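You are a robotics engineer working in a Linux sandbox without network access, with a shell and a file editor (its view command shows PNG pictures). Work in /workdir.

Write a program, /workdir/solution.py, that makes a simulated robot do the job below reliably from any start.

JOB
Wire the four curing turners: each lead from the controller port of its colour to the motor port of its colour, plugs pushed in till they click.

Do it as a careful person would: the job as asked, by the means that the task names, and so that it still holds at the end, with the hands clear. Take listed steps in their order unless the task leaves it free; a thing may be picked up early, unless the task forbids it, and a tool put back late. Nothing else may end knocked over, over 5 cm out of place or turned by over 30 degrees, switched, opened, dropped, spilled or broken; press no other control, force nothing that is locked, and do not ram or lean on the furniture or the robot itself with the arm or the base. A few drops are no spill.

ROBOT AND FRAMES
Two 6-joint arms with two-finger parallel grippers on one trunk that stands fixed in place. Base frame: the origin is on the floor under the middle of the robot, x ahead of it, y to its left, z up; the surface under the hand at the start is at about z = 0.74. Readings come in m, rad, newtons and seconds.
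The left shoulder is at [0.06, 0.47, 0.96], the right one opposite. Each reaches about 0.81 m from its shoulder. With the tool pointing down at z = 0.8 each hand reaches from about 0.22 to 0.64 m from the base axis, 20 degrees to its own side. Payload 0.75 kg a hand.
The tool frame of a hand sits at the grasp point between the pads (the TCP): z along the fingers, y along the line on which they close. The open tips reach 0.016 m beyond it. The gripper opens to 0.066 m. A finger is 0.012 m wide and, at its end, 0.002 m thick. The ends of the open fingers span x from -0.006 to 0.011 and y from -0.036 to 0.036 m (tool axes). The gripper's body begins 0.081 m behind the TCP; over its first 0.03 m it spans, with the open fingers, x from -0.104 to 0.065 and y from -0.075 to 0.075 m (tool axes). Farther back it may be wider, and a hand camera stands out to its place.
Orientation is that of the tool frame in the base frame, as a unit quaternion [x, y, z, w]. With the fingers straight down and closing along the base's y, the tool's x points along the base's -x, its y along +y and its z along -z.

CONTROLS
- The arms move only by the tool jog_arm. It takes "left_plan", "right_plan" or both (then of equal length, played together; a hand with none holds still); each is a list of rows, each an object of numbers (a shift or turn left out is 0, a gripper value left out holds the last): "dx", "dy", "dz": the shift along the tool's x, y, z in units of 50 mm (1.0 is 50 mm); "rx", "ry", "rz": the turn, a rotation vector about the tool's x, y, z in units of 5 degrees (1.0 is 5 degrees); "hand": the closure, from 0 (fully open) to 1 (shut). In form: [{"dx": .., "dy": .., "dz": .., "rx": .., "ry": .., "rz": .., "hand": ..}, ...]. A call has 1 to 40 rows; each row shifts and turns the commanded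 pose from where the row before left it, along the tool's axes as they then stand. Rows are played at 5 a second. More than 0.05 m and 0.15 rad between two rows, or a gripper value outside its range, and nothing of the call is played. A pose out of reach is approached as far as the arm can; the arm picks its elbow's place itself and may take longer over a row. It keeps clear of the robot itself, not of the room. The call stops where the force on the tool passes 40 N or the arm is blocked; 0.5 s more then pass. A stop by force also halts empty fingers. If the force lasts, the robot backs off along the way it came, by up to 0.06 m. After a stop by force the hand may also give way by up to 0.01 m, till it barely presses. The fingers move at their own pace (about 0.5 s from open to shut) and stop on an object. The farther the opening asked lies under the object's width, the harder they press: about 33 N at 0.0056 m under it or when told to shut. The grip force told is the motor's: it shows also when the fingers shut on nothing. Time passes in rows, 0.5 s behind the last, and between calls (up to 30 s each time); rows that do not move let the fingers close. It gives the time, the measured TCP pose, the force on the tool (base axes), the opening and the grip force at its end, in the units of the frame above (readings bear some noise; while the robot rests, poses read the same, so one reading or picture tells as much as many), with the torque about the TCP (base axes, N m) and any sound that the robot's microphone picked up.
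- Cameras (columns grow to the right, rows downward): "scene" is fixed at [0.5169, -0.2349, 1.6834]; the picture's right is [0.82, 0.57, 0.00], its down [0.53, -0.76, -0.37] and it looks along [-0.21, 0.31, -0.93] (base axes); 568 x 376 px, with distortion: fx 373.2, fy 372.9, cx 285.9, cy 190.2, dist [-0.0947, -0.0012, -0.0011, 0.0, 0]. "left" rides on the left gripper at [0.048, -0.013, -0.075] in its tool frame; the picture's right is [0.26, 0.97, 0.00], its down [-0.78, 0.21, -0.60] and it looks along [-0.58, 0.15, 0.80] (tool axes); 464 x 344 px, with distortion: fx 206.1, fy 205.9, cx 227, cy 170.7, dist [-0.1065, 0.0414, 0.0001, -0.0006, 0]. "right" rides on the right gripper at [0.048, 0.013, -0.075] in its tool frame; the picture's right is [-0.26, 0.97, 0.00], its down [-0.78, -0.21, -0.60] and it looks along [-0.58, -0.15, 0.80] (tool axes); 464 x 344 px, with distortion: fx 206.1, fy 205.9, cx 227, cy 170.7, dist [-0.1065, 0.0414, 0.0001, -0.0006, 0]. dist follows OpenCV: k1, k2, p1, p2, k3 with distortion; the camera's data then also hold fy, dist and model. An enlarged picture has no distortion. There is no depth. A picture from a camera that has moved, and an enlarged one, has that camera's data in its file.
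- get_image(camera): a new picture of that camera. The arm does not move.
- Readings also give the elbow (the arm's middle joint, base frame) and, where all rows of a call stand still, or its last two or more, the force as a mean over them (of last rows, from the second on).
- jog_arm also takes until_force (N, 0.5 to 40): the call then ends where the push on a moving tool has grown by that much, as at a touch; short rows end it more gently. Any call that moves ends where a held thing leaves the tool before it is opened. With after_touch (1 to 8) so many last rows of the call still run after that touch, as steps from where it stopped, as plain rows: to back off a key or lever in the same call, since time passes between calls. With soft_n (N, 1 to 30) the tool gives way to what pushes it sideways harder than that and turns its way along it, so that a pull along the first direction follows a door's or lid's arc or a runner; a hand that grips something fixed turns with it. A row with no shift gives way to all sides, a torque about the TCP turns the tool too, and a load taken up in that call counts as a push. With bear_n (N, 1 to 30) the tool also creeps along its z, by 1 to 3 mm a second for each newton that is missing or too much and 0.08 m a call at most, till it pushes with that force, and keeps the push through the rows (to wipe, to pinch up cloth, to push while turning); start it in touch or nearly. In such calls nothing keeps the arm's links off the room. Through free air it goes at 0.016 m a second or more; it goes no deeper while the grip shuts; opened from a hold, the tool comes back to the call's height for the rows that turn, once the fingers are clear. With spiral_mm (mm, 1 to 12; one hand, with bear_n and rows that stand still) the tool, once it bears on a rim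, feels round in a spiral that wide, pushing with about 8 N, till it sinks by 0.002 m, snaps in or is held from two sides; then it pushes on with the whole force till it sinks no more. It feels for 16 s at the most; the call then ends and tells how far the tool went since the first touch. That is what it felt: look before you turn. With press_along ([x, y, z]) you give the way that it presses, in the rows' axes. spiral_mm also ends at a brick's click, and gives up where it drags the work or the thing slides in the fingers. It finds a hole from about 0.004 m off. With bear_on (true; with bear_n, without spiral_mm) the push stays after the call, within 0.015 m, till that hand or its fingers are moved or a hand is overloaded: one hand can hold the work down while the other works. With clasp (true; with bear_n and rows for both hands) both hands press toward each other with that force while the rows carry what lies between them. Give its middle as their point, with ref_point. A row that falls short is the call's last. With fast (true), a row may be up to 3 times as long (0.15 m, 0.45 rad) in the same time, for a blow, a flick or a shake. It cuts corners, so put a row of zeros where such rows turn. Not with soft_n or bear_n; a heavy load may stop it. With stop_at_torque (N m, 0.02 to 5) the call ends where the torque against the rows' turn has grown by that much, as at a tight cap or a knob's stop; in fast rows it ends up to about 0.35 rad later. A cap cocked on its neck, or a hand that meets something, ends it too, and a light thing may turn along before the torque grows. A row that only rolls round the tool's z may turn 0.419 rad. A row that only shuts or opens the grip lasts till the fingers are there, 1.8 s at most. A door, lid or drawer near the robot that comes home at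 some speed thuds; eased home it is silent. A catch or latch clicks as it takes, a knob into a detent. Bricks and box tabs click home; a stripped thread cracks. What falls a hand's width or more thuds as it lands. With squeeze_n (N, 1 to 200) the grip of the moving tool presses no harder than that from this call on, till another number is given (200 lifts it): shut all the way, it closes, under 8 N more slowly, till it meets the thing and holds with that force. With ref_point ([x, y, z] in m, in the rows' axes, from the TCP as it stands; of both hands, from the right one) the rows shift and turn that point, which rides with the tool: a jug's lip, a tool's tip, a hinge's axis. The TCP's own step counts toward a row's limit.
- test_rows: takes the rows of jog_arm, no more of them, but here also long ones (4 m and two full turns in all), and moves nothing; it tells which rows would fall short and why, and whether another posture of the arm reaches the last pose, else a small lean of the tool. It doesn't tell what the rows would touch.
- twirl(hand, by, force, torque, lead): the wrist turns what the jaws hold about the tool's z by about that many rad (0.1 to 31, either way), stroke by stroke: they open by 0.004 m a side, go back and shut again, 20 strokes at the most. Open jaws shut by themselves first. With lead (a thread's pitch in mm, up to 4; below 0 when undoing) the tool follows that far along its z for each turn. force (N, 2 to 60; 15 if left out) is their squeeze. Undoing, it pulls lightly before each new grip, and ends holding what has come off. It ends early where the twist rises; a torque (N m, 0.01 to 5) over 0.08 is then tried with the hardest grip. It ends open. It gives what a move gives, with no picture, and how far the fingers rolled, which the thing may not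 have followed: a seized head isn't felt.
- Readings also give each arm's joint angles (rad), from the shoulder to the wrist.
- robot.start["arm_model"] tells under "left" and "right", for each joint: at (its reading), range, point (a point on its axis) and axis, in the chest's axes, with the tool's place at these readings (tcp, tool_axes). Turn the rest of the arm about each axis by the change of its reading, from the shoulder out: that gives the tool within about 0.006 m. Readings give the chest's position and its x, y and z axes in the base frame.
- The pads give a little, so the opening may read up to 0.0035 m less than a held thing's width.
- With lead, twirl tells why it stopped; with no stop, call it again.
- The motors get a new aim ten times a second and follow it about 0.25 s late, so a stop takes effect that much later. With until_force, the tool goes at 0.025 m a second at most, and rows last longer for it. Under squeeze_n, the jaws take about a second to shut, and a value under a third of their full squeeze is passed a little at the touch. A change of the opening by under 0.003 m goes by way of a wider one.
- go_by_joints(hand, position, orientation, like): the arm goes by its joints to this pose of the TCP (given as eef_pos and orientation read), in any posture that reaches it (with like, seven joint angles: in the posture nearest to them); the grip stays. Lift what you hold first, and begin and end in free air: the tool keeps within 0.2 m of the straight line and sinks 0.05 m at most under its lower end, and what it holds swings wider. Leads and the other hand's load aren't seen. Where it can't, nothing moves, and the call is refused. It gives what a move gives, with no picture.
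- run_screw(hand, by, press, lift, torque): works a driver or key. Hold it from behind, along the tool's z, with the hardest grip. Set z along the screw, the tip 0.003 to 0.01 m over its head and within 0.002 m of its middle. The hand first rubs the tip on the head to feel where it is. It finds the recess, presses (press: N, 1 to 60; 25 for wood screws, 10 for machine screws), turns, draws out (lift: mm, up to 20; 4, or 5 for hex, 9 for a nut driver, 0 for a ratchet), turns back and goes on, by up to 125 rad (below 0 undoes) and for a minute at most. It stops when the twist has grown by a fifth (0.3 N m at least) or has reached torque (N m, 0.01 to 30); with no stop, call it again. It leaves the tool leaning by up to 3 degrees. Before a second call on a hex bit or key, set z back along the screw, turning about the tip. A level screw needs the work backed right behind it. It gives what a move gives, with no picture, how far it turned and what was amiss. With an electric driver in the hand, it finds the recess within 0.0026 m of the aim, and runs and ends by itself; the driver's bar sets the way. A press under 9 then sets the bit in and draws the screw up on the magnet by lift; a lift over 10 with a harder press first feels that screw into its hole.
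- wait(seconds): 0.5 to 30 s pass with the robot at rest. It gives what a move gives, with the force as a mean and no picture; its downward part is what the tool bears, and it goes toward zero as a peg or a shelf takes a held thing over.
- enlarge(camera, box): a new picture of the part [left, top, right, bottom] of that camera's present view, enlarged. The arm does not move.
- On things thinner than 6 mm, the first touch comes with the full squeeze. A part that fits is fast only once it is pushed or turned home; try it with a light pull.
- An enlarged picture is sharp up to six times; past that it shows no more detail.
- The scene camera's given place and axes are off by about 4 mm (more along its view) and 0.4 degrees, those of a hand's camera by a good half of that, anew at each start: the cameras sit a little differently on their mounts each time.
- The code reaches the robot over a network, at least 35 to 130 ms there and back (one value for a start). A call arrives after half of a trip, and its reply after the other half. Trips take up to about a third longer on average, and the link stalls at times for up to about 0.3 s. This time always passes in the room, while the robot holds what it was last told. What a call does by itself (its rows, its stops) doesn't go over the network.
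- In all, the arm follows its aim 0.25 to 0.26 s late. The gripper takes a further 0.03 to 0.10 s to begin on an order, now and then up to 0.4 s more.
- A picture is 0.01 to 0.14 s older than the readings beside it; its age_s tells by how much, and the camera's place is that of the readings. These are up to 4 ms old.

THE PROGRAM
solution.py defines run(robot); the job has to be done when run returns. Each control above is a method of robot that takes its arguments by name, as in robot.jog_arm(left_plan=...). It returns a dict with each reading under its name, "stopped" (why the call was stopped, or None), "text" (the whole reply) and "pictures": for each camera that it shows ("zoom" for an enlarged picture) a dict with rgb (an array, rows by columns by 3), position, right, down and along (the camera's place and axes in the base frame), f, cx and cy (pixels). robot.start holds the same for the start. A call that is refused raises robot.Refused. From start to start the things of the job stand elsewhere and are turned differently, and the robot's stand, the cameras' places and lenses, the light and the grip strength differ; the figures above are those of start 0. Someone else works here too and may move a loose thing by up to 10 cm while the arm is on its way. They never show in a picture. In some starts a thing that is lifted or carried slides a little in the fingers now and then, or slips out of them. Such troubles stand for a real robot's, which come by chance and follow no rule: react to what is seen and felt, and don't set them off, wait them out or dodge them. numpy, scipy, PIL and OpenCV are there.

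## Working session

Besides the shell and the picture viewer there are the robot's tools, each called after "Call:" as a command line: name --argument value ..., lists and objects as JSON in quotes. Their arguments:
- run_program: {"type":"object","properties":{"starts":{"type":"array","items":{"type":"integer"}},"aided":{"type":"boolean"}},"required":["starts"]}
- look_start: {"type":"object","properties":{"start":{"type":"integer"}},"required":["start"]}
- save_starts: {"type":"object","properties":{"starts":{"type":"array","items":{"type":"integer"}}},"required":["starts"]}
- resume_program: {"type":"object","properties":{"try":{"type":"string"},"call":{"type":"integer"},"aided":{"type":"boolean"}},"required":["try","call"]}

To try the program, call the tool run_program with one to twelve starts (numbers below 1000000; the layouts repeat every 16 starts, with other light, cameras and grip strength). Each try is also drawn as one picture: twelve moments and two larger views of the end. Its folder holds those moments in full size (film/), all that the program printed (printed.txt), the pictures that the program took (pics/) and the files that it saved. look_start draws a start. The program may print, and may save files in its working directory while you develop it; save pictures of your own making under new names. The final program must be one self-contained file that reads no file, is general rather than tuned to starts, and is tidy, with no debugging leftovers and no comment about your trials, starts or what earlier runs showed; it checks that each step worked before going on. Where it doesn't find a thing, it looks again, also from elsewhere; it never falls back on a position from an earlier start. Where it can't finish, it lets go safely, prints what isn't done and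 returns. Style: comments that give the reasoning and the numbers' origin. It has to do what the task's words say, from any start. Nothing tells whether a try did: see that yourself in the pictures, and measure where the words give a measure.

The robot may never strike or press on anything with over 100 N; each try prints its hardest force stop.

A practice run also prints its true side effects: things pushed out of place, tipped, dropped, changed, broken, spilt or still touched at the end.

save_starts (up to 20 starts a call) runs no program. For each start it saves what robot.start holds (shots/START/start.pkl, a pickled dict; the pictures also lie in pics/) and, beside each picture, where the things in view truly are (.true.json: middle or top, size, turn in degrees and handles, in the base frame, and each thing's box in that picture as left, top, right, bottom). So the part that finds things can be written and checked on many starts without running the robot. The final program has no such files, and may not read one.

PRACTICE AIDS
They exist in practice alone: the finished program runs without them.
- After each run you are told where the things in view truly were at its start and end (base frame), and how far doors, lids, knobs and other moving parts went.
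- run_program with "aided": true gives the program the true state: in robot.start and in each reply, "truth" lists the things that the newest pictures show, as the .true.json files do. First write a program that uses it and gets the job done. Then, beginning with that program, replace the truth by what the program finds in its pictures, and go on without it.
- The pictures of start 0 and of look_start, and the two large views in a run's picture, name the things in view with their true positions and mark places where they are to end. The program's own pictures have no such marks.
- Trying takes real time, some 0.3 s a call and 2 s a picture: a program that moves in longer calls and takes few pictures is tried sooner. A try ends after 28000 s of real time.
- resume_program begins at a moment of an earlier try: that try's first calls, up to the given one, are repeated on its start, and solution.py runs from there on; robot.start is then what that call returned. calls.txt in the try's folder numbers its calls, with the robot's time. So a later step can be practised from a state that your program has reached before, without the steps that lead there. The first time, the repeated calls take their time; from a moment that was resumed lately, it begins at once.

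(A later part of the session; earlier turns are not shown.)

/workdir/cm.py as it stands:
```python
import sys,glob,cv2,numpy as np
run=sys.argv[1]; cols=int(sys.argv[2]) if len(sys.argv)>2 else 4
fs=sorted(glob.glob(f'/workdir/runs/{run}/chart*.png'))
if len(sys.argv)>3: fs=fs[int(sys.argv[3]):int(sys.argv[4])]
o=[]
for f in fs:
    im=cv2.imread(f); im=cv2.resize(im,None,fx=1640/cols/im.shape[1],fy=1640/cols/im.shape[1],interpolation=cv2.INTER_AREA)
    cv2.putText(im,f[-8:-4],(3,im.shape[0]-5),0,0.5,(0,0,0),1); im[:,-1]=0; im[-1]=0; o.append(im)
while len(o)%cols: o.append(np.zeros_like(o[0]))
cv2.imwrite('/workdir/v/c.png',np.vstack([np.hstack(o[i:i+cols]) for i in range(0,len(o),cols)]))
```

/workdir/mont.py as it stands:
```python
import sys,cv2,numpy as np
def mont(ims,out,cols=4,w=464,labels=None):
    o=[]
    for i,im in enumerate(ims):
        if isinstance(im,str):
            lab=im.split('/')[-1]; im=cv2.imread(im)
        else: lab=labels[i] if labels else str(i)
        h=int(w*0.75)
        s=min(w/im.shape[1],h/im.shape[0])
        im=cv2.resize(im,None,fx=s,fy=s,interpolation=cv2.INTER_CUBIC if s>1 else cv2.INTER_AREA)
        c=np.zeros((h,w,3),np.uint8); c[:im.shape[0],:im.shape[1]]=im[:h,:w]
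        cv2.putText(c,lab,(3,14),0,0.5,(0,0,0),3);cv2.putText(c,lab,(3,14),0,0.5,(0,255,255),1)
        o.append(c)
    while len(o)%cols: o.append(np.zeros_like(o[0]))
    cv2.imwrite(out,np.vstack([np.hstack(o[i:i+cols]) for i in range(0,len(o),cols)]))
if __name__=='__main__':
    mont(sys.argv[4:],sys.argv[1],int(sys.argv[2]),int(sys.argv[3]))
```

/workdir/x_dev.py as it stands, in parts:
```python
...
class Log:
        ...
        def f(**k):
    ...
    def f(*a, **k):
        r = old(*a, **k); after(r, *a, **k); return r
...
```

Call:
run_program --starts '[0,7,8,13]' --aided true

```text
start 0: the program ran to its end; ended at 705 s after 460 calls; force stops 1, the hardest at 40 N; side effects: none; picture: runs/013_start0/film.png
truly, at the start (base frame, m): green lead middle [0.37, 0.199, 0.744]; green plug middle [0.47, 0.241, 0.747], turned -85.0 degrees; green plug middle [0.476, 0.175, 0.747], turned -86.0 degrees; blue lead middle [0.341, 0.121, 0.744]; blue plug middle [0.45, 0.125, 0.748], turned -106.0 degrees; blue plug middle [0.432, 0.061, 0.747], turned -106.0 degrees; yellow lead middle [0.306, -0.048, 0.743]; yellow plug middle [0.413, -0.031, 0.747], turned -99.0 degrees; yellow plug middle [0.403, -0.097, 0.747], turned -99.0 degrees; red lead middle [0.296, -0.219, 0.743]; red plug middle [0.384, -0.155, 0.747], turned -72.0 degrees; red plug middle [0.405, -0.218, 0.747], turned -72.0 degrees
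truly, at the end (base frame, m): green lead middle [0.443, -0.122, 0.762]; green plug middle [0.504, -0.22, 0.78], turned -90.0 degrees; green plug middle [0.505, 0.005, 0.78], turned -89.0 degrees; blue lead middle [0.629, -0.567, 0.752]; blue plug middle [0.558, -0.535, 0.747], turned 57.0 degrees; blue plug middle [0.523, -0.58, 0.749], turned 87.0 degrees; yellow lead middle [0.416, 0.158, 0.757]; yellow plug middle [0.505, 0.27, 0.78], turned -90.0 degrees; yellow plug middle [0.505, 0.045, 0.78], turned -90.0 degrees; red lead middle [0.469, -0.512, 0.749]; red plug middle [0.39, -0.354, 0.747], turned 30.0 degrees; red plug middle [0.629, -0.583, 0.75], turned -113.0 degrees
  a finger stopped 13 mm above the table
the blue plug has come out of the motor
  a finger stopped 10 mm above the table
  no click from the blue plug
184 the right tool went since the first touch: [0.0194, 0.0037, 0.0018]
the blue plug has come out of the motor
  the green plug is not where it was seen
  the green plug is not where it was seen
  the green plug is not where it was seen
  the green plug is not where it was seen
  the green plug is not where it was seen
  the green plug is not where it was seen
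  the yellow plug is not where it was seen
  the yellow plug is not where it was seen
451 heard: pop
not plugged in: [('blue', 'motor'), ('red', 'controller'), ('blue', 'controller'), ('red', 'motor')]

start 7: the program ran to its end; ended at 596 s after 458 calls; force stops 4, the hardest at 40 N; side effects: none; picture: runs/013_start7/film.png
truly, at the start (base frame, m): green lead middle [0.336, 0.237, 0.743]; green plug middle [0.44, 0.204, 0.747], turned -125.0 degrees; green plug middle [0.402, 0.15, 0.747], turned -125.0 degrees; blue lead middle [0.325, 0.044, 0.743]; blue plug middle [0.434, 0.037, 0.747], turned -111.0 degrees; blue plug middle [0.41, -0.024, 0.747], turned -111.0 degrees; yellow lead middle [0.313, -0.149, 0.743]; yellow plug middle [0.403, -0.099, 0.747], turned -70.0 degrees; yellow plug middle [0.426, -0.161, 0.747], turned -70.0 degrees; red lead middle [0.274, -0.248, 0.743]; red plug middle [0.373, -0.203, 0.747], turned -83.0 degrees; red plug middle [0.381, -0.268, 0.747], turned -83.0 degrees
truly, at the end (base frame, m): green lead middle [0.413, -0.158, 0.765]; green plug middle [0.505, -0.045, 0.78], turned -90.0 degrees; green plug middle [0.505, -0.27, 0.78], turned -91.0 degrees; blue lead middle [0.404, -0.127, 0.758]; blue plug middle [0.505, -0.085, 0.78], turned -90.0 degrees; blue plug middle [0.505, -0.18, 0.78], turned -90.0 degrees; yellow lead middle [0.415, 0.112, 0.759]; yellow plug middle [0.505, 0.22, 0.78], turned -89.0 degrees; yellow plug middle [0.505, -0.005, 0.78], turned -91.0 degrees; red lead middle [0.402, 0.086, 0.762]; red plug middle [0.505, 0.13, 0.78], turned -90.0 degrees; red plug middle [0.505, 0.035, 0.78], turned -90.0 degrees
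the blue plug has come out of the controller
the green plug has come out of the controller
  no click from the red plug
  no click from the red plug
  no click from the red plug
no plug to take
no plug to take
no plug to take
no plug to take
no plug to take
no plug to take
no plug to take
no plug to take
no plug to take
no plug to take
no plug to take
not plugged in: [('blue', 'controller'), ('green', 'controller')]

start 8: the program ran to its end; ended at 835 s after 573 calls; force stops 21, the hardest at 40 N; side effects: none; picture: runs/013_start8/film.png
truly, at the start (base frame, m): green lead middle [0.302, 0.192, 0.743]; green plug middle [0.405, 0.229, 0.747], turned -88.0 degrees; green plug middle [0.407, 0.163, 0.747], turned -88.0 degrees; blue lead middle [0.327, -0.023, 0.743]; blue plug middle [0.433, 0.017, 0.747], turned -88.0 degrees; blue plug middle [0.429, -0.049, 0.747], turned -88.0 degrees; yellow lead middle [0.336, -0.048, 0.744]; yellow plug middle [0.44, -0.016, 0.747], turned -90.0 degrees; yellow plug middle [0.44, -0.082, 0.747], turned -90.0 degrees; red lead middle [0.363, -0.197, 0.743]; red plug middle [0.469, -0.173, 0.747], turned -95.0 degrees; red plug middle [0.464, -0.239, 0.747], turned -95.0 degrees
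truly, at the end (base frame, m): green lead middle [0.302, 0.192, 0.743]; green plug middle [0.405, 0.229, 0.747], turned -88.0 degrees; green plug middle [0.407, 0.163, 0.747], turned -88.0 degrees; blue lead middle [0.275, -0.069, 0.744]; blue plug middle [0.36, -0.073, 0.751], turned -90.0 degrees; blue plug middle [0.372, -0.037, 0.751], turned -65.0 degrees; yellow lead middle [0.299, -0.492, 0.743]; yellow plug middle [0.385, -0.388, 0.747], turned -50.0 degrees; yellow plug middle [0.41, -0.556, 0.747], turned -102.0 degrees; red lead middle [0.465, -0.495, 0.743]; red plug middle [0.417, -0.327, 0.747], turned 20.0 degrees; red plug middle [0.611, -0.59, 0.747], turned -123.0 degrees
the blue plug has come out of the motor
  no click from the blue plug
142 heard: pop
  no click from the blue plug
  no click from the blue plug
the blue plug has come out of the motor
  a finger stopped 11 mm above the table
  a finger stopped 15 mm above the table
237 heard: pop
  the fingers closed to 15.5 mm, not on the blue plug
the blue plug has come out of the motor
  no click from the blue plug
332 the right tool went since the first touch: [0.0128, 0.0013, 0.0048]
  no click from the blue plug
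  no click from the blue plug
the blue plug has come out of the motor
  the blue plug is not where it was seen
  the fingers closed to 19.9 mm, not on the blue plug
  the blue plug is not where it was seen
  the blue plug is not where it was seen
  no click from the blue plug
453 the right tool went since the first touch: [0.0206, -0.0028, 0.0034]
  no click from the blue plug
  no click from the blue plug
  the blue plug is not where it was seen
  the blue plug is not where it was seen
  the blue plug is not where it was seen
  the blue plug is not where it was seen
  the blue plug is not where it was seen
  the blue plug is not where it was seen
  no click from the blue plug
  no click from the blue plug
  no click from the blue plug
  the blue plug is not where it was seen
not plugged in: [('blue', 'motor'), ('blue', 'controller'), ('red', 'controller'), ('yellow', 'controller'), ('green', 'controller'), ('red', 'motor'), ('yellow', 'motor'), ('green', 'motor')]

start 13: the program ran to its end; ended at 1113 s after 757 calls; force stops 8, the hardest at 40 N; side effects: none; picture: runs/013_start13/film.png
truly, at the start (base frame, m): green lead middle [0.352, 0.267, 0.743]; green plug middle [0.428, 0.345, 0.747], turned -62.0 degrees; green plug middle [0.459, 0.287, 0.747], turned -62.0 degrees; blue lead middle [0.318, 0.201, 0.745]; blue plug middle [0.423, 0.228, 0.747], turned -94.0 degrees; blue plug middle [0.42, 0.161, 0.747], turned -94.0 degrees; yellow lead middle [0.359, 0.115, 0.743]; yellow plug middle [0.467, 0.107, 0.747], turned -112.0 degrees; yellow plug middle [0.443, 0.046, 0.747], turned -111.0 degrees; red lead middle [0.365, -0.045, 0.743]; red plug middle [0.467, -0.006, 0.747], turned -87.0 degrees; red plug middle [0.47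, -0.072, 0.747], turned -87.0 degrees
truly, at the end (base frame, m): green lead middle [0.416, -0.058, 0.757]; green plug middle [0.505, 0.055, 0.78], turned -90.0 degrees; green plug middle [0.505, -0.17, 0.78], turned -90.0 degrees; blue lead middle [0.486, -0.086, 0.756]; blue plug middle [0.505, -0.08, 0.78], turned 89.0 degrees; blue plug middle [0.498, 0.019, 0.747], turned 177.0 degrees; yellow lead middle [0.416, 0.209, 0.758]; yellow plug middle [0.505, 0.32, 0.78], turned -90.0 degrees; yellow plug middle [0.505, 0.095, 0.78], turned -90.0 degrees; red lead middle [0.403, 0.187, 0.763]; red plug middle [0.505, 0.135, 0.78], turned 89.0 degrees; red plug middle [0.505, 0.23, 0.78], turned 90.0 degrees
the blue plug has come out of the motor
  no click from the blue plug
  no click from the blue plug
  no click from the blue plug
  no click from the blue plug
  no click from the blue plug
  no click from the blue plug
  no click from the blue plug
  no click from the blue plug
  no click from the blue plug
  no click from the blue plug
  no click from the blue plug
  no click from the blue plug
  no click from the blue plug
  no click from the blue plug
  no click from the blue plug
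463 the right tool went since the first touch: [0.0121, 0.0023, 0.0134]
  no click from the blue plug
the blue plug has come out of the motor
  no click from the green plug
the green plug has come out of the controller
  a finger stopped 15 mm above the table
no plug to take
no plug to take
no plug to take
no plug to take
no plug to take
not plugged in: [('blue', 'motor'), ('green', 'controller'), ('blue', 'controller')]
```

```bash
cd /workdir && python3 cm.py 013_start7 3 0 15 && grep -n "come out" runs/013_start*/notes.txt | head -20; ls runs/013_start7/pics | head -50 | tr '\n' ' '
```

```text
runs/013_start0/notes.txt:40:[115 p38] the blue plug has come out of the motor
runs/013_start0/notes.txt:75:[190 p56] the blue plug has come out of the motor
runs/013_start13/notes.txt:34:[126 p46] the blue plug has come out of the motor
runs/013_start13/notes.txt:217:[480 p125] the blue plug has come out of the motor
runs/013_start13/notes.txt:256:[571 p146] the green plug has come out of the controller
runs/013_start7/notes.txt:39:[116 p37] the blue plug has come out of the controller
runs/013_start7/notes.txt:90:[230 p66] the green plug has come out of the controller
runs/013_start8/notes.txt:34:[111 p34] the blue plug has come out of the motor
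runs/013_start8/notes.txt:83:[198 p54] the blue plug has come out of the motor
runs/013_start8/notes.txt:123:[297 p77] the blue plug has come out of the motor
runs/013_start8/notes.txt:168:[384 p97] the blue plug has come out of the motor
000_left.json 000_left.png 000_right.json 000_right.png 000_scene.json 000_scene.png 003_zoom.json 003_zoom.png 004_zoom.json 004_zoom.png 005_zoom.json 005_zoom.png 008_zoom.json 008_zoom.png 009_zoom.json 009_zoom.png 010_zoom.json 010_zoom.png 014_zoom.json 014_zoom.png 015_zoom.json 015_zoom.png 016_zoom.json 016_zoom.png 018_zoom.json 018_zoom.png 019_zoom.json 019_zoom.png 020_zoom.json 020_zoom.png 025_zoom.json 025_zoom.png 026_zoom.json 026_zoom.png 027_zoom.json 027_zoom.png 030_zoom.json 030_zoom.png 049_zoom.json 049_zoom.png 050_zoom.json 050_zoom.png 051_zoom.json 051_zoom.png 054_zoom.json 054_zoom.png 076_zoom.json 076_zoom.png 077_zoom.json 077_zoom.png 
```

View /workdir/v/c.png

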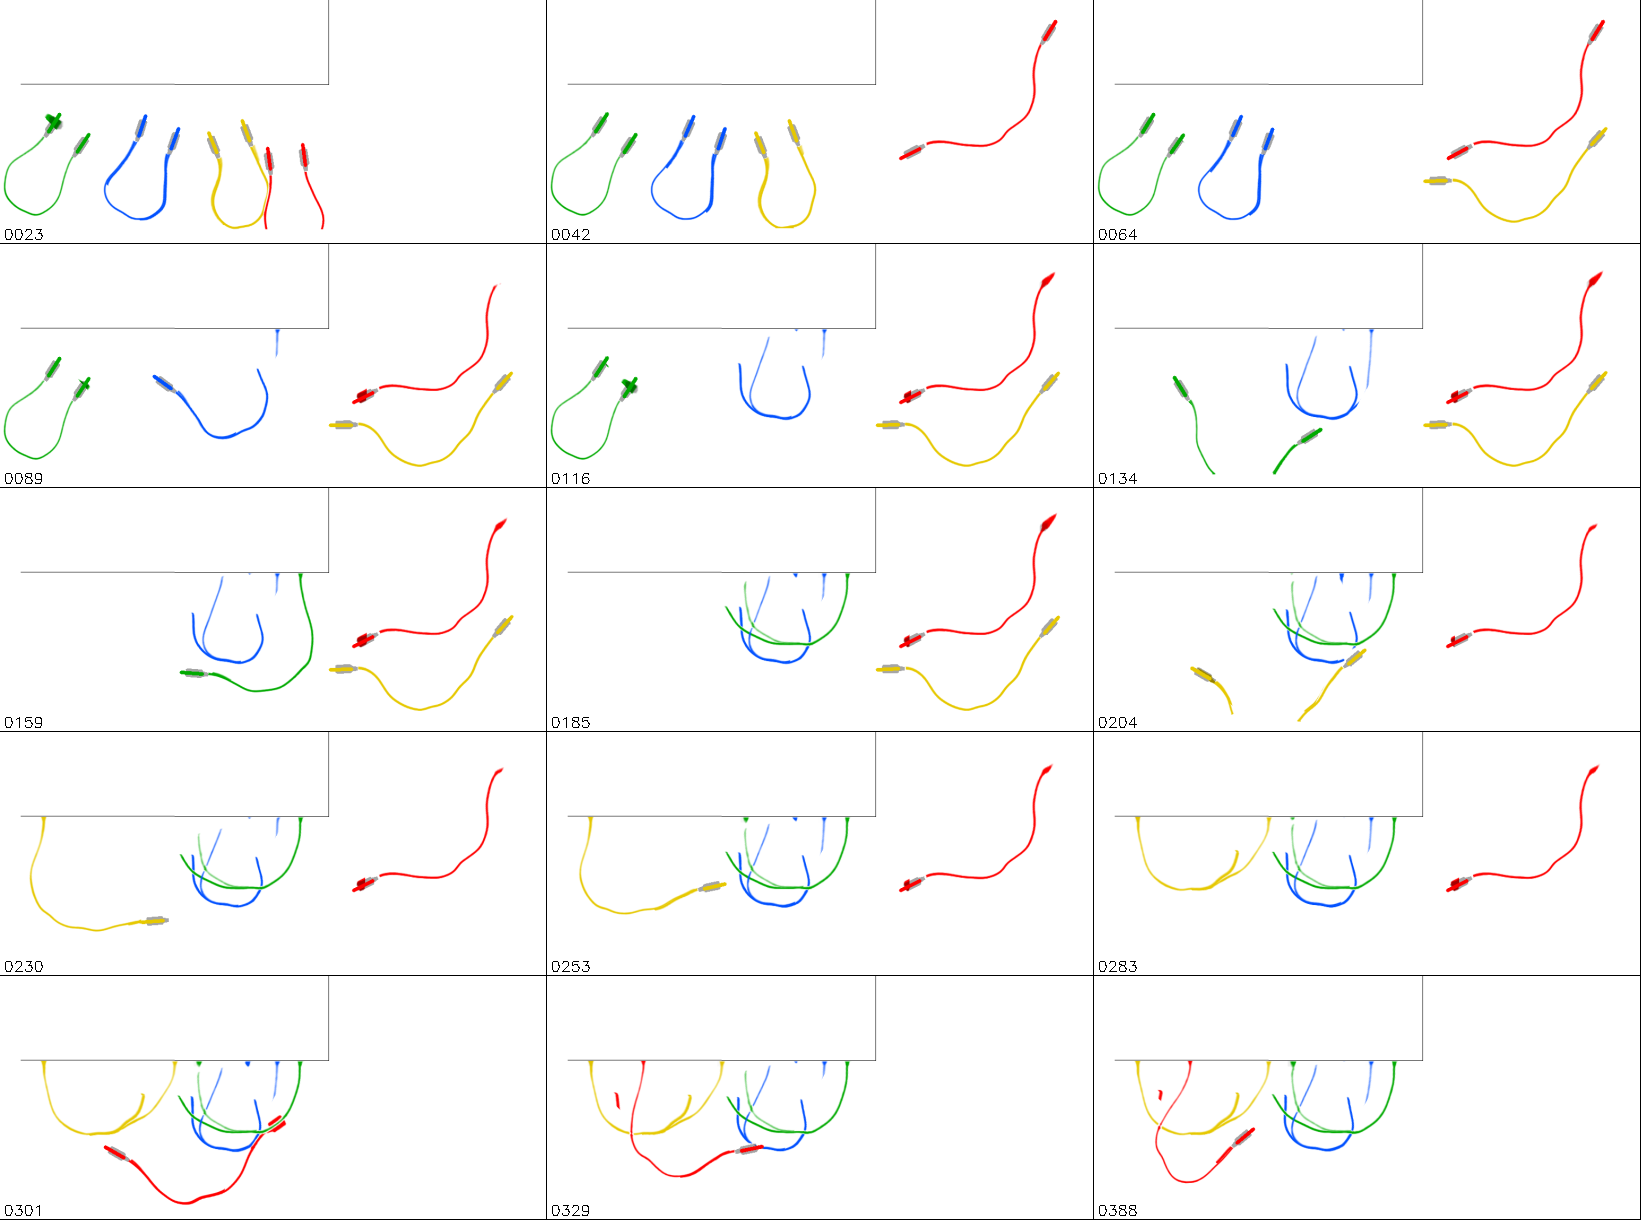

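```bash
cd /workdir && python3 mont.py v/a.png 3 464 runs/013_start7/pics/{114,115,116,228,229,230}_zoom.png; ls runs/013_start7/pics | grep -E "^(11|22|23)" | tr '\n' ' '
```

```text
110_zoom.json 110_zoom.png 234_zoom.json 234_zoom.png 235_zoom.json 235_zoom.png 236_zoom.json 236_zoom.png 238_zoom.json 238_zoom.png [ WARN:0@0.015] global loadsave.cpp:275 findDecoder imread_('runs/013_start7/pics/114_zoom.png'): can't open/read file: check file path/integrity
Traceback (most recent call last):
  File "/workdir/mont.py", line 17, in <module>
    mont(sys.argv[4:],sys.argv[1],int(sys.argv[2]),int(sys.argv[3]))
    ~~~~^^^^^^^^^^^^^^^^^^^^^^^^^^^^^^^^^^^^^^^^^^^^^^^^^^^^^^^^^^^^
  File "/workdir/mont.py", line 9, in mont
    s=min(w/im.shape[1],h/im.shape[0])
            ^^^^^^^^
AttributeError: 'NoneType' object has no attribute 'shape'
```

```bash
cd /workdir && cat > pv.py <<'E'
# pv.py run cols width p1 p2 ... : montage of the run's pictures by their p-number in notes.txt -> v/a.png
import sys,glob
from mont import mont
fs=sorted(glob.glob(f'/workdir/runs/{sys.argv[1]}/pics/*_zoom.png'),key=lambda f:int(f.split('/')[-1].split('_')[0]))
mont([fs[int(n)-1] for n in sys.argv[4:]],'/workdir/v/a.png',int(sys.argv[2]),int(sys.argv[3]))
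E
python3 pv.py 013_start7 3 464 35 36 37 64 65 66
```

```text
(no output)
```

View /workdir/v/a.png

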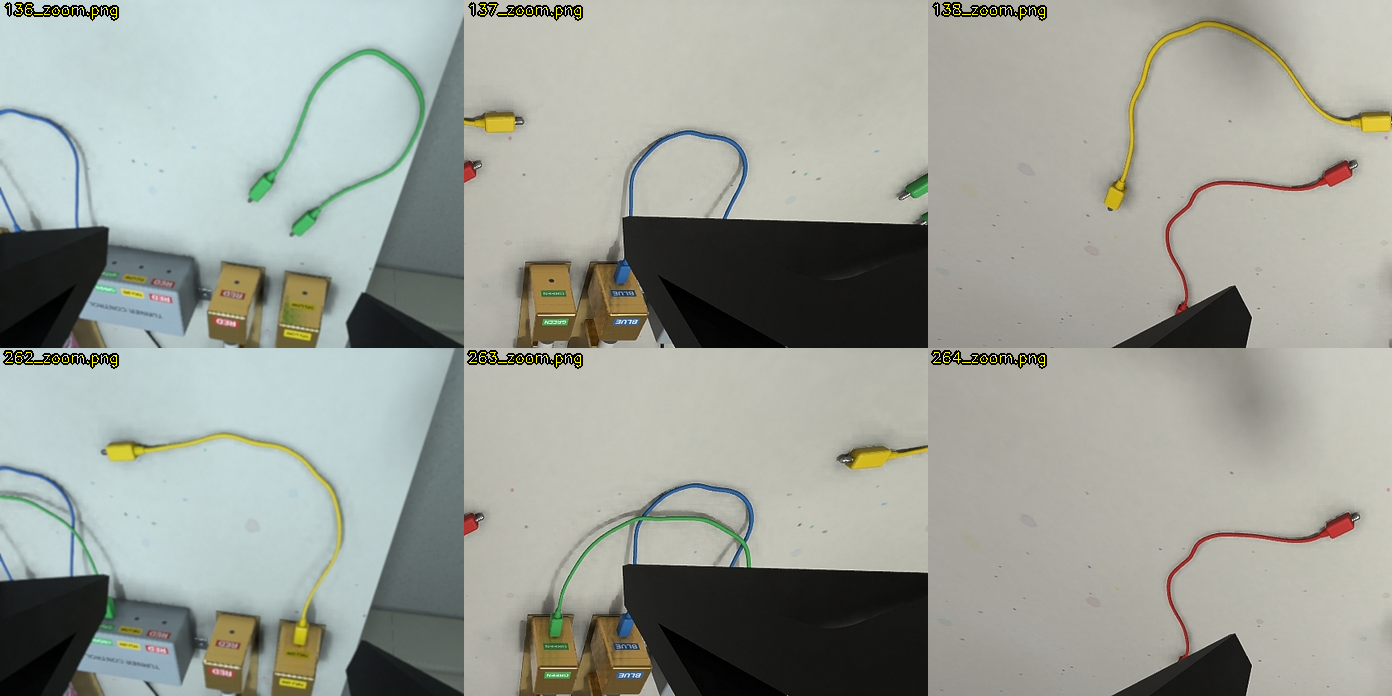

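```bash
cd /workdir && sed -n '/p88/,$p' runs/013_start7/notes.txt | cut -c1-190 | head -60; echo; grep -n -B3 "not where" runs/013_start0/notes.txt | cut -c1-230 | head -40
```

```text
    [329 p88] chart r -168,-52,-1 h-78 0.69
[329 p88] left hand takes the red plug at [ 0.353 -0.077] for ('red', 'controller')
    [331 p89] chart r -170,-50,1 h-81 0.63
    [335 p89] feel_down above -1.3 off [2.5 1.1]
    [338 p89] pick (0.05, 0.028, True, True) width 0.0135
    [342 p90] sight plug 0.87 moved [0.5 0.9 3.8] -3 port 0.66 0.96 moved [ 0.2  0.2 -0.3] tip [-28.    0.    1.3] [-8. -3. -1.]
    [344 p91] sight plug 0.87 moved [ 0.3  0.  -0.2] -0 port 0.64 0.82 moved [-0.1  0.4 -0. ] tip [-14.7  -0.4  -0.6] [-9. -0.  1.]
    [346 p92] sight plug 0.91 moved [-0.1 -0.   0.1] 1 port 0.68 0.67 moved [ 0.1 -0.  -0.3] tip [-11.8  -1.4  -2.1] [-9.  1. -0.]
    [350 p92] before push [-1.3  0.8 -0.2] [-9.  0.  0.] stretch 0.542 [-10.2  10.9   2.8]
    [351] ['the left tool went since the first touch: [0.0034, 0.0015, -0.0009]', 'stopped in row 3 (left hand): the force on the tool passed its limit at 40 N (the readings are from after t
    [351 p92] after push [ 6.1 -5.3 -5.8] [-8.  5. -6.] [ 5.7 -7.6 -0.8] 0.0134
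    [351 p92] before push [ 6.1 -5.3 -5.8] [-8.  5. -6.] stretch 0.56 [ 5.7 -7.6 -0.8]
    [352 p92] after push [  6.4 -13.7  -8.8] [-7.  6. -7.] [-22.5  16.4   3.6] 0.0134
[352 p92]   no click from the red plug
    [356 p93] sight plug 0.96 moved [-4.1 -0.1  2. ] -12 port 0.68 1.00 moved [0.3 0.2 0.3] tip [-33.5   0.7  12.4] [ -9. -13.   2.]
    [358 p94] sight plug 0.92 moved [ 0.2  0.1 -0.3] 1 port 0.68 0.47 moved [ 0.3  0.3 -0.8] tip [-12.9  -0.1   6.2] [-9.  0.  1.]
    [360 p95] sight plug 0.92 moved [ 0.1  0.  -0.1] 0 port 0.73 0.49 moved [-0.  -0.3  0.2] tip [-11.1  -1.8   0. ] [-9.  1.  0.]
    [364 p95] before push [-1.4  0.1  0.4] [-9.  0.  0.] stretch 0.57 [-13.8  12.    1.9]
    [365] ['the left tool went since the first touch: [0.0024, -0.0011, -0.0043]', 'stopped in row 3 (left hand): the force on the tool passed its limit at 40 N (the readings are from after 
    [365 p95] after push [ 8.2 -1.  -8.2] [-7.  3.  0.] [ 10.7 -10.9   3.4] 0.0135
    [365 p95] before push [ 8.2 -1.  -8.2] [-7.  3.  0.] stretch 0.589 [ 10.7 -10.9   3.4]
    [366] ['stopped in row 3 (left hand): the force on the tool passed its limit at 40 N (the readings are from after the ']
    [366 p95] after push [ 7.2 -0.6 -9. ] [-6.  4.  1.] [ 11.7 -12.2   2.2] 0.0135
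[366 p95]   no click from the red plug
    [370 p96] sight plug 0.92 moved [-2.1  0.2  1.8] -7 port 0.80 0.56 moved [ 0.4  0.  -0.3] tip [-29.6  -2.1  17.1] [-10.  -8.   1.]
    [372 p97] sight plug 0.96 moved [ 0.1  0.  -0.3] -1 port 0.70 0.32 moved [-0.2 -0.2 -0.2] tip [-15.2   0.3   0.5] [-9. -1.  0.]
    [374 p98] sight plug 0.92 moved [-0.1 -0.1  0.2] 0 port 0.75 0.30 moved [0.1 0.3 0.2] tip [-11.7  -1.7   0.5] [-9.  1. -0.]
    [376 p98] before push [-5.2  0.9  0.2] [-9.  0.  0.] stretch 0.592 [-16.2  14.4   2.3]
    [377] ['the left tool went since the first touch: [-0.0011, -0.0016, -0.0001]', 'stopped in row 3 (left hand): the force on the tool passed its limit at 40 N (the readings are from after
    [377 p98] after push [-0.3 -2.1 -2.3] [-10.   2.   0.] [ 14.  -12.4  -0.2] 0.0135
[377 p98]   no click from the red plug
[378 p98]   laid down at [0.361 0.035] -0
    [382 p98] feel_down above 1.2 off [-1. -0.]
    [388 p101] chart r -146,48,-3 h-50 0.94
[388 p101] left hand takes the red plug at [0.375 0.023] for ('red', 'controller')
    [390 p102] chart r -146,45,-4 h-46 1.00
    [394 p102] feel_down above 3.9 off [-2.1  0.9]
    [397 p102] pick (0.0, 0.028, True, True) width 0.0138
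    [401 p103] sight plug 0.89 moved [-0.8  1.   2.7] -1 port 0.55 0.77 moved [ 0.5  0.8 -0.3] tip [-27.9   4.4  -4.1] [-8. -0.  0.]
    [403 p104] sight plug 0.89 moved [-0.2 -0.1  0.2] 0 port 0.64 0.70 moved [-0.1 -0.1  0.1] tip [-15.7  -0.1  -0.6] [-9.  0.  0.]
    [405 p105] sight plug 0.91 moved [ 0.  0. -0.] -0 port 0.68 0.69 moved [-0.1  0.2 -0.3] tip [-11.8  -1.6  -0.1] [-9. -0.  0.]
    [407 p105] before push [-5.2 -0.5 -0.1] [-9. -0. -0.] stretch 0.534 [-10.3  10.7   2.3]
    [408] ['the left tool went since the first touch: [0.0064, -0.0004, -0.0002]', 'heard: snap', 'stopped in row 3 (left hand): it sank and bears again, or is held from two sides; the comma
    [408 p105] after push [11.9 -0.5 -2.6] [-8.  2. -1.] [ 3.4 -3.2  2.7] 0.0139
[410 p105]   clicked into the controller
    [414 p108] chart 
[414 p108] no plug to take
    [418 p111] chart 
[418 p111] no plug to take
    [422 p114] chart 
[422 p114] no plug to take
    [426 p117] chart 
[426 p117] no plug to take
    [430 p120] chart 
[430 p120] no plug to take
    [434 p123] chart 
[434 p123] no plug to take
    [438 p126] chart 
[438 p126] no plug to take
    [442 p129] chart 

88-    [215 p63] chart y -172,-316,-2 h78 0.97; g -89,-145,-1 h79 0.87; r -126,-352,-2 h116 0.97; y -100,-608,-1 h-49 0.99
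89-[215 p63] right hand takes the green plug at [ 0.431 -0.12 ] for ('green', 'controller')
90-    [217 p64] chart b -25,-151,-5 h2 0.89
91:[217 p64]   the green plug is not where it was seen
--
93-    [221 p67] chart y -172,-316,-2 h78 0.99; g -88,-146,-1 h81 0.83; r -127,-352,-2 h116 0.95; y -100,-609,-2 h-49 0.97
94-[221 p67] right hand takes the green plug at [ 0.431 -0.121] for ('green', 'controller')
95-    [223 p68] chart 
96:[223 p68]   the green plug is not where it was seen
--
98-    [227 p71] chart y -172,-316,-1 h77 0.97; g -88,-145,-2 h80 0.88; r -126,-352,-2 h116 0.93; y -100,-608,-2 h-49 0.99
99-[227 p71] right hand takes the green plug at [ 0.432 -0.12 ] for ('green', 'controller')
100-    [229 p72] chart b -25,-151,-4 h2 0.89
101:[229 p72]   the green plug is not where it was seen
--
103-    [233 p75] chart y -171,-316,-2 h79 1.00; g -89,-145,-1 h79 0.88; r -127,-352,-2 h117 0.96; y -100,-609,-2 h-48 1.00
104-[233 p75] right hand takes the green plug at [ 0.431 -0.12 ] for ('green', 'controller')
105-    [235 p76] chart b -25,-151,-4 h1 0.90
106:[235 p76]   the green plug is not where it was seen
--
108-    [239 p79] chart y -172,-316,-1 h77 0.96; g -89,-146,-2 h81 0.83; r -127,-352,-2 h116 0.96; y -100,-608,-2 h-49 1.00
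109-[239 p79] right hand takes the green plug at [ 0.43  -0.122] for ('green', 'controller')
110-    [241 p80] chart b -25,-152,-5 h2 0.78
111:[241 p80]   the green plug is not where it was seen
--
113-    [245 p83] chart y -172,-316,-1 h78 0.97; g -89,-146,-1 h84 0.68; r -127,-352,-2 h116 0.95; y -100,-609,-2 h-49 1.00
114-[245 p83] right hand takes the green plug at [ 0.431 -0.122] for ('green', 'controller')
115-    [247 p84] chart 
116:[247 p84]   the green plug is not where it was seen
--
163-    [365 p113] chart y -168,-139,-1 h-75 0.84; r -126,-352,-2 h117 0.96; r 95,-606,-0 h-31 0.54
164-[365 p113] left hand takes the yellow plug at [ 0.352 -0.115] for ('yellow', 'motor')
165-    [367 p114] chart 
166:[367 p114]   the yellow plug is not where it was seen
--
168-    [371 p117] chart y -168,-139,-0 h-76 0.82; r -127,-352,-2 h116 0.95
169-[371 p117] left hand takes the yellow plug at [ 0.351 -0.114] for ('yellow', 'motor')
170-    [373 p118] chart 
171:[373 p118]   the yellow plug is not where it was seen
```

```bash
cd /workdir && python3 cm.py 013_start0 4 0 20
```

```text
(no output)
```

View /workdir/v/c.png

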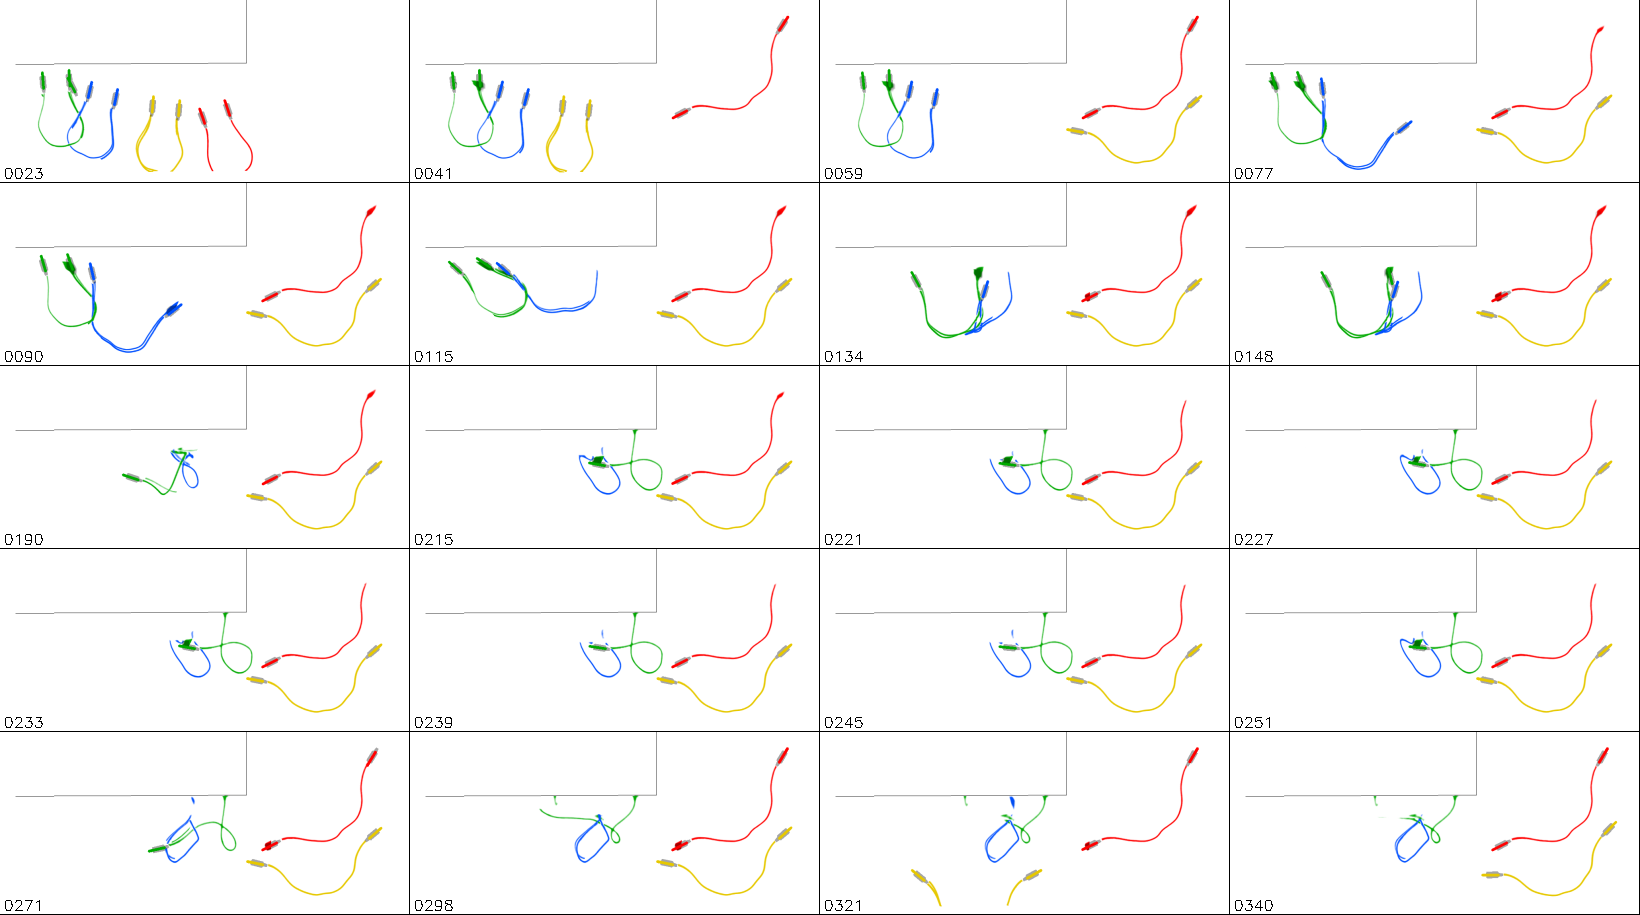

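```bash
cd /workdir && python3 pv.py 013_start0 3 464 64 68 114 && cp v/a.png v/b.png && python3 pv.py 013_start7 3 464 89 92 95 98 102 105 && python3 -c "
import cv2,numpy as np
cv2.imwrite('v/a.png',np.vstack([cv2.imread('v/b.png'),cv2.imread('v/a.png')]))"
```

```text
(no output)
```

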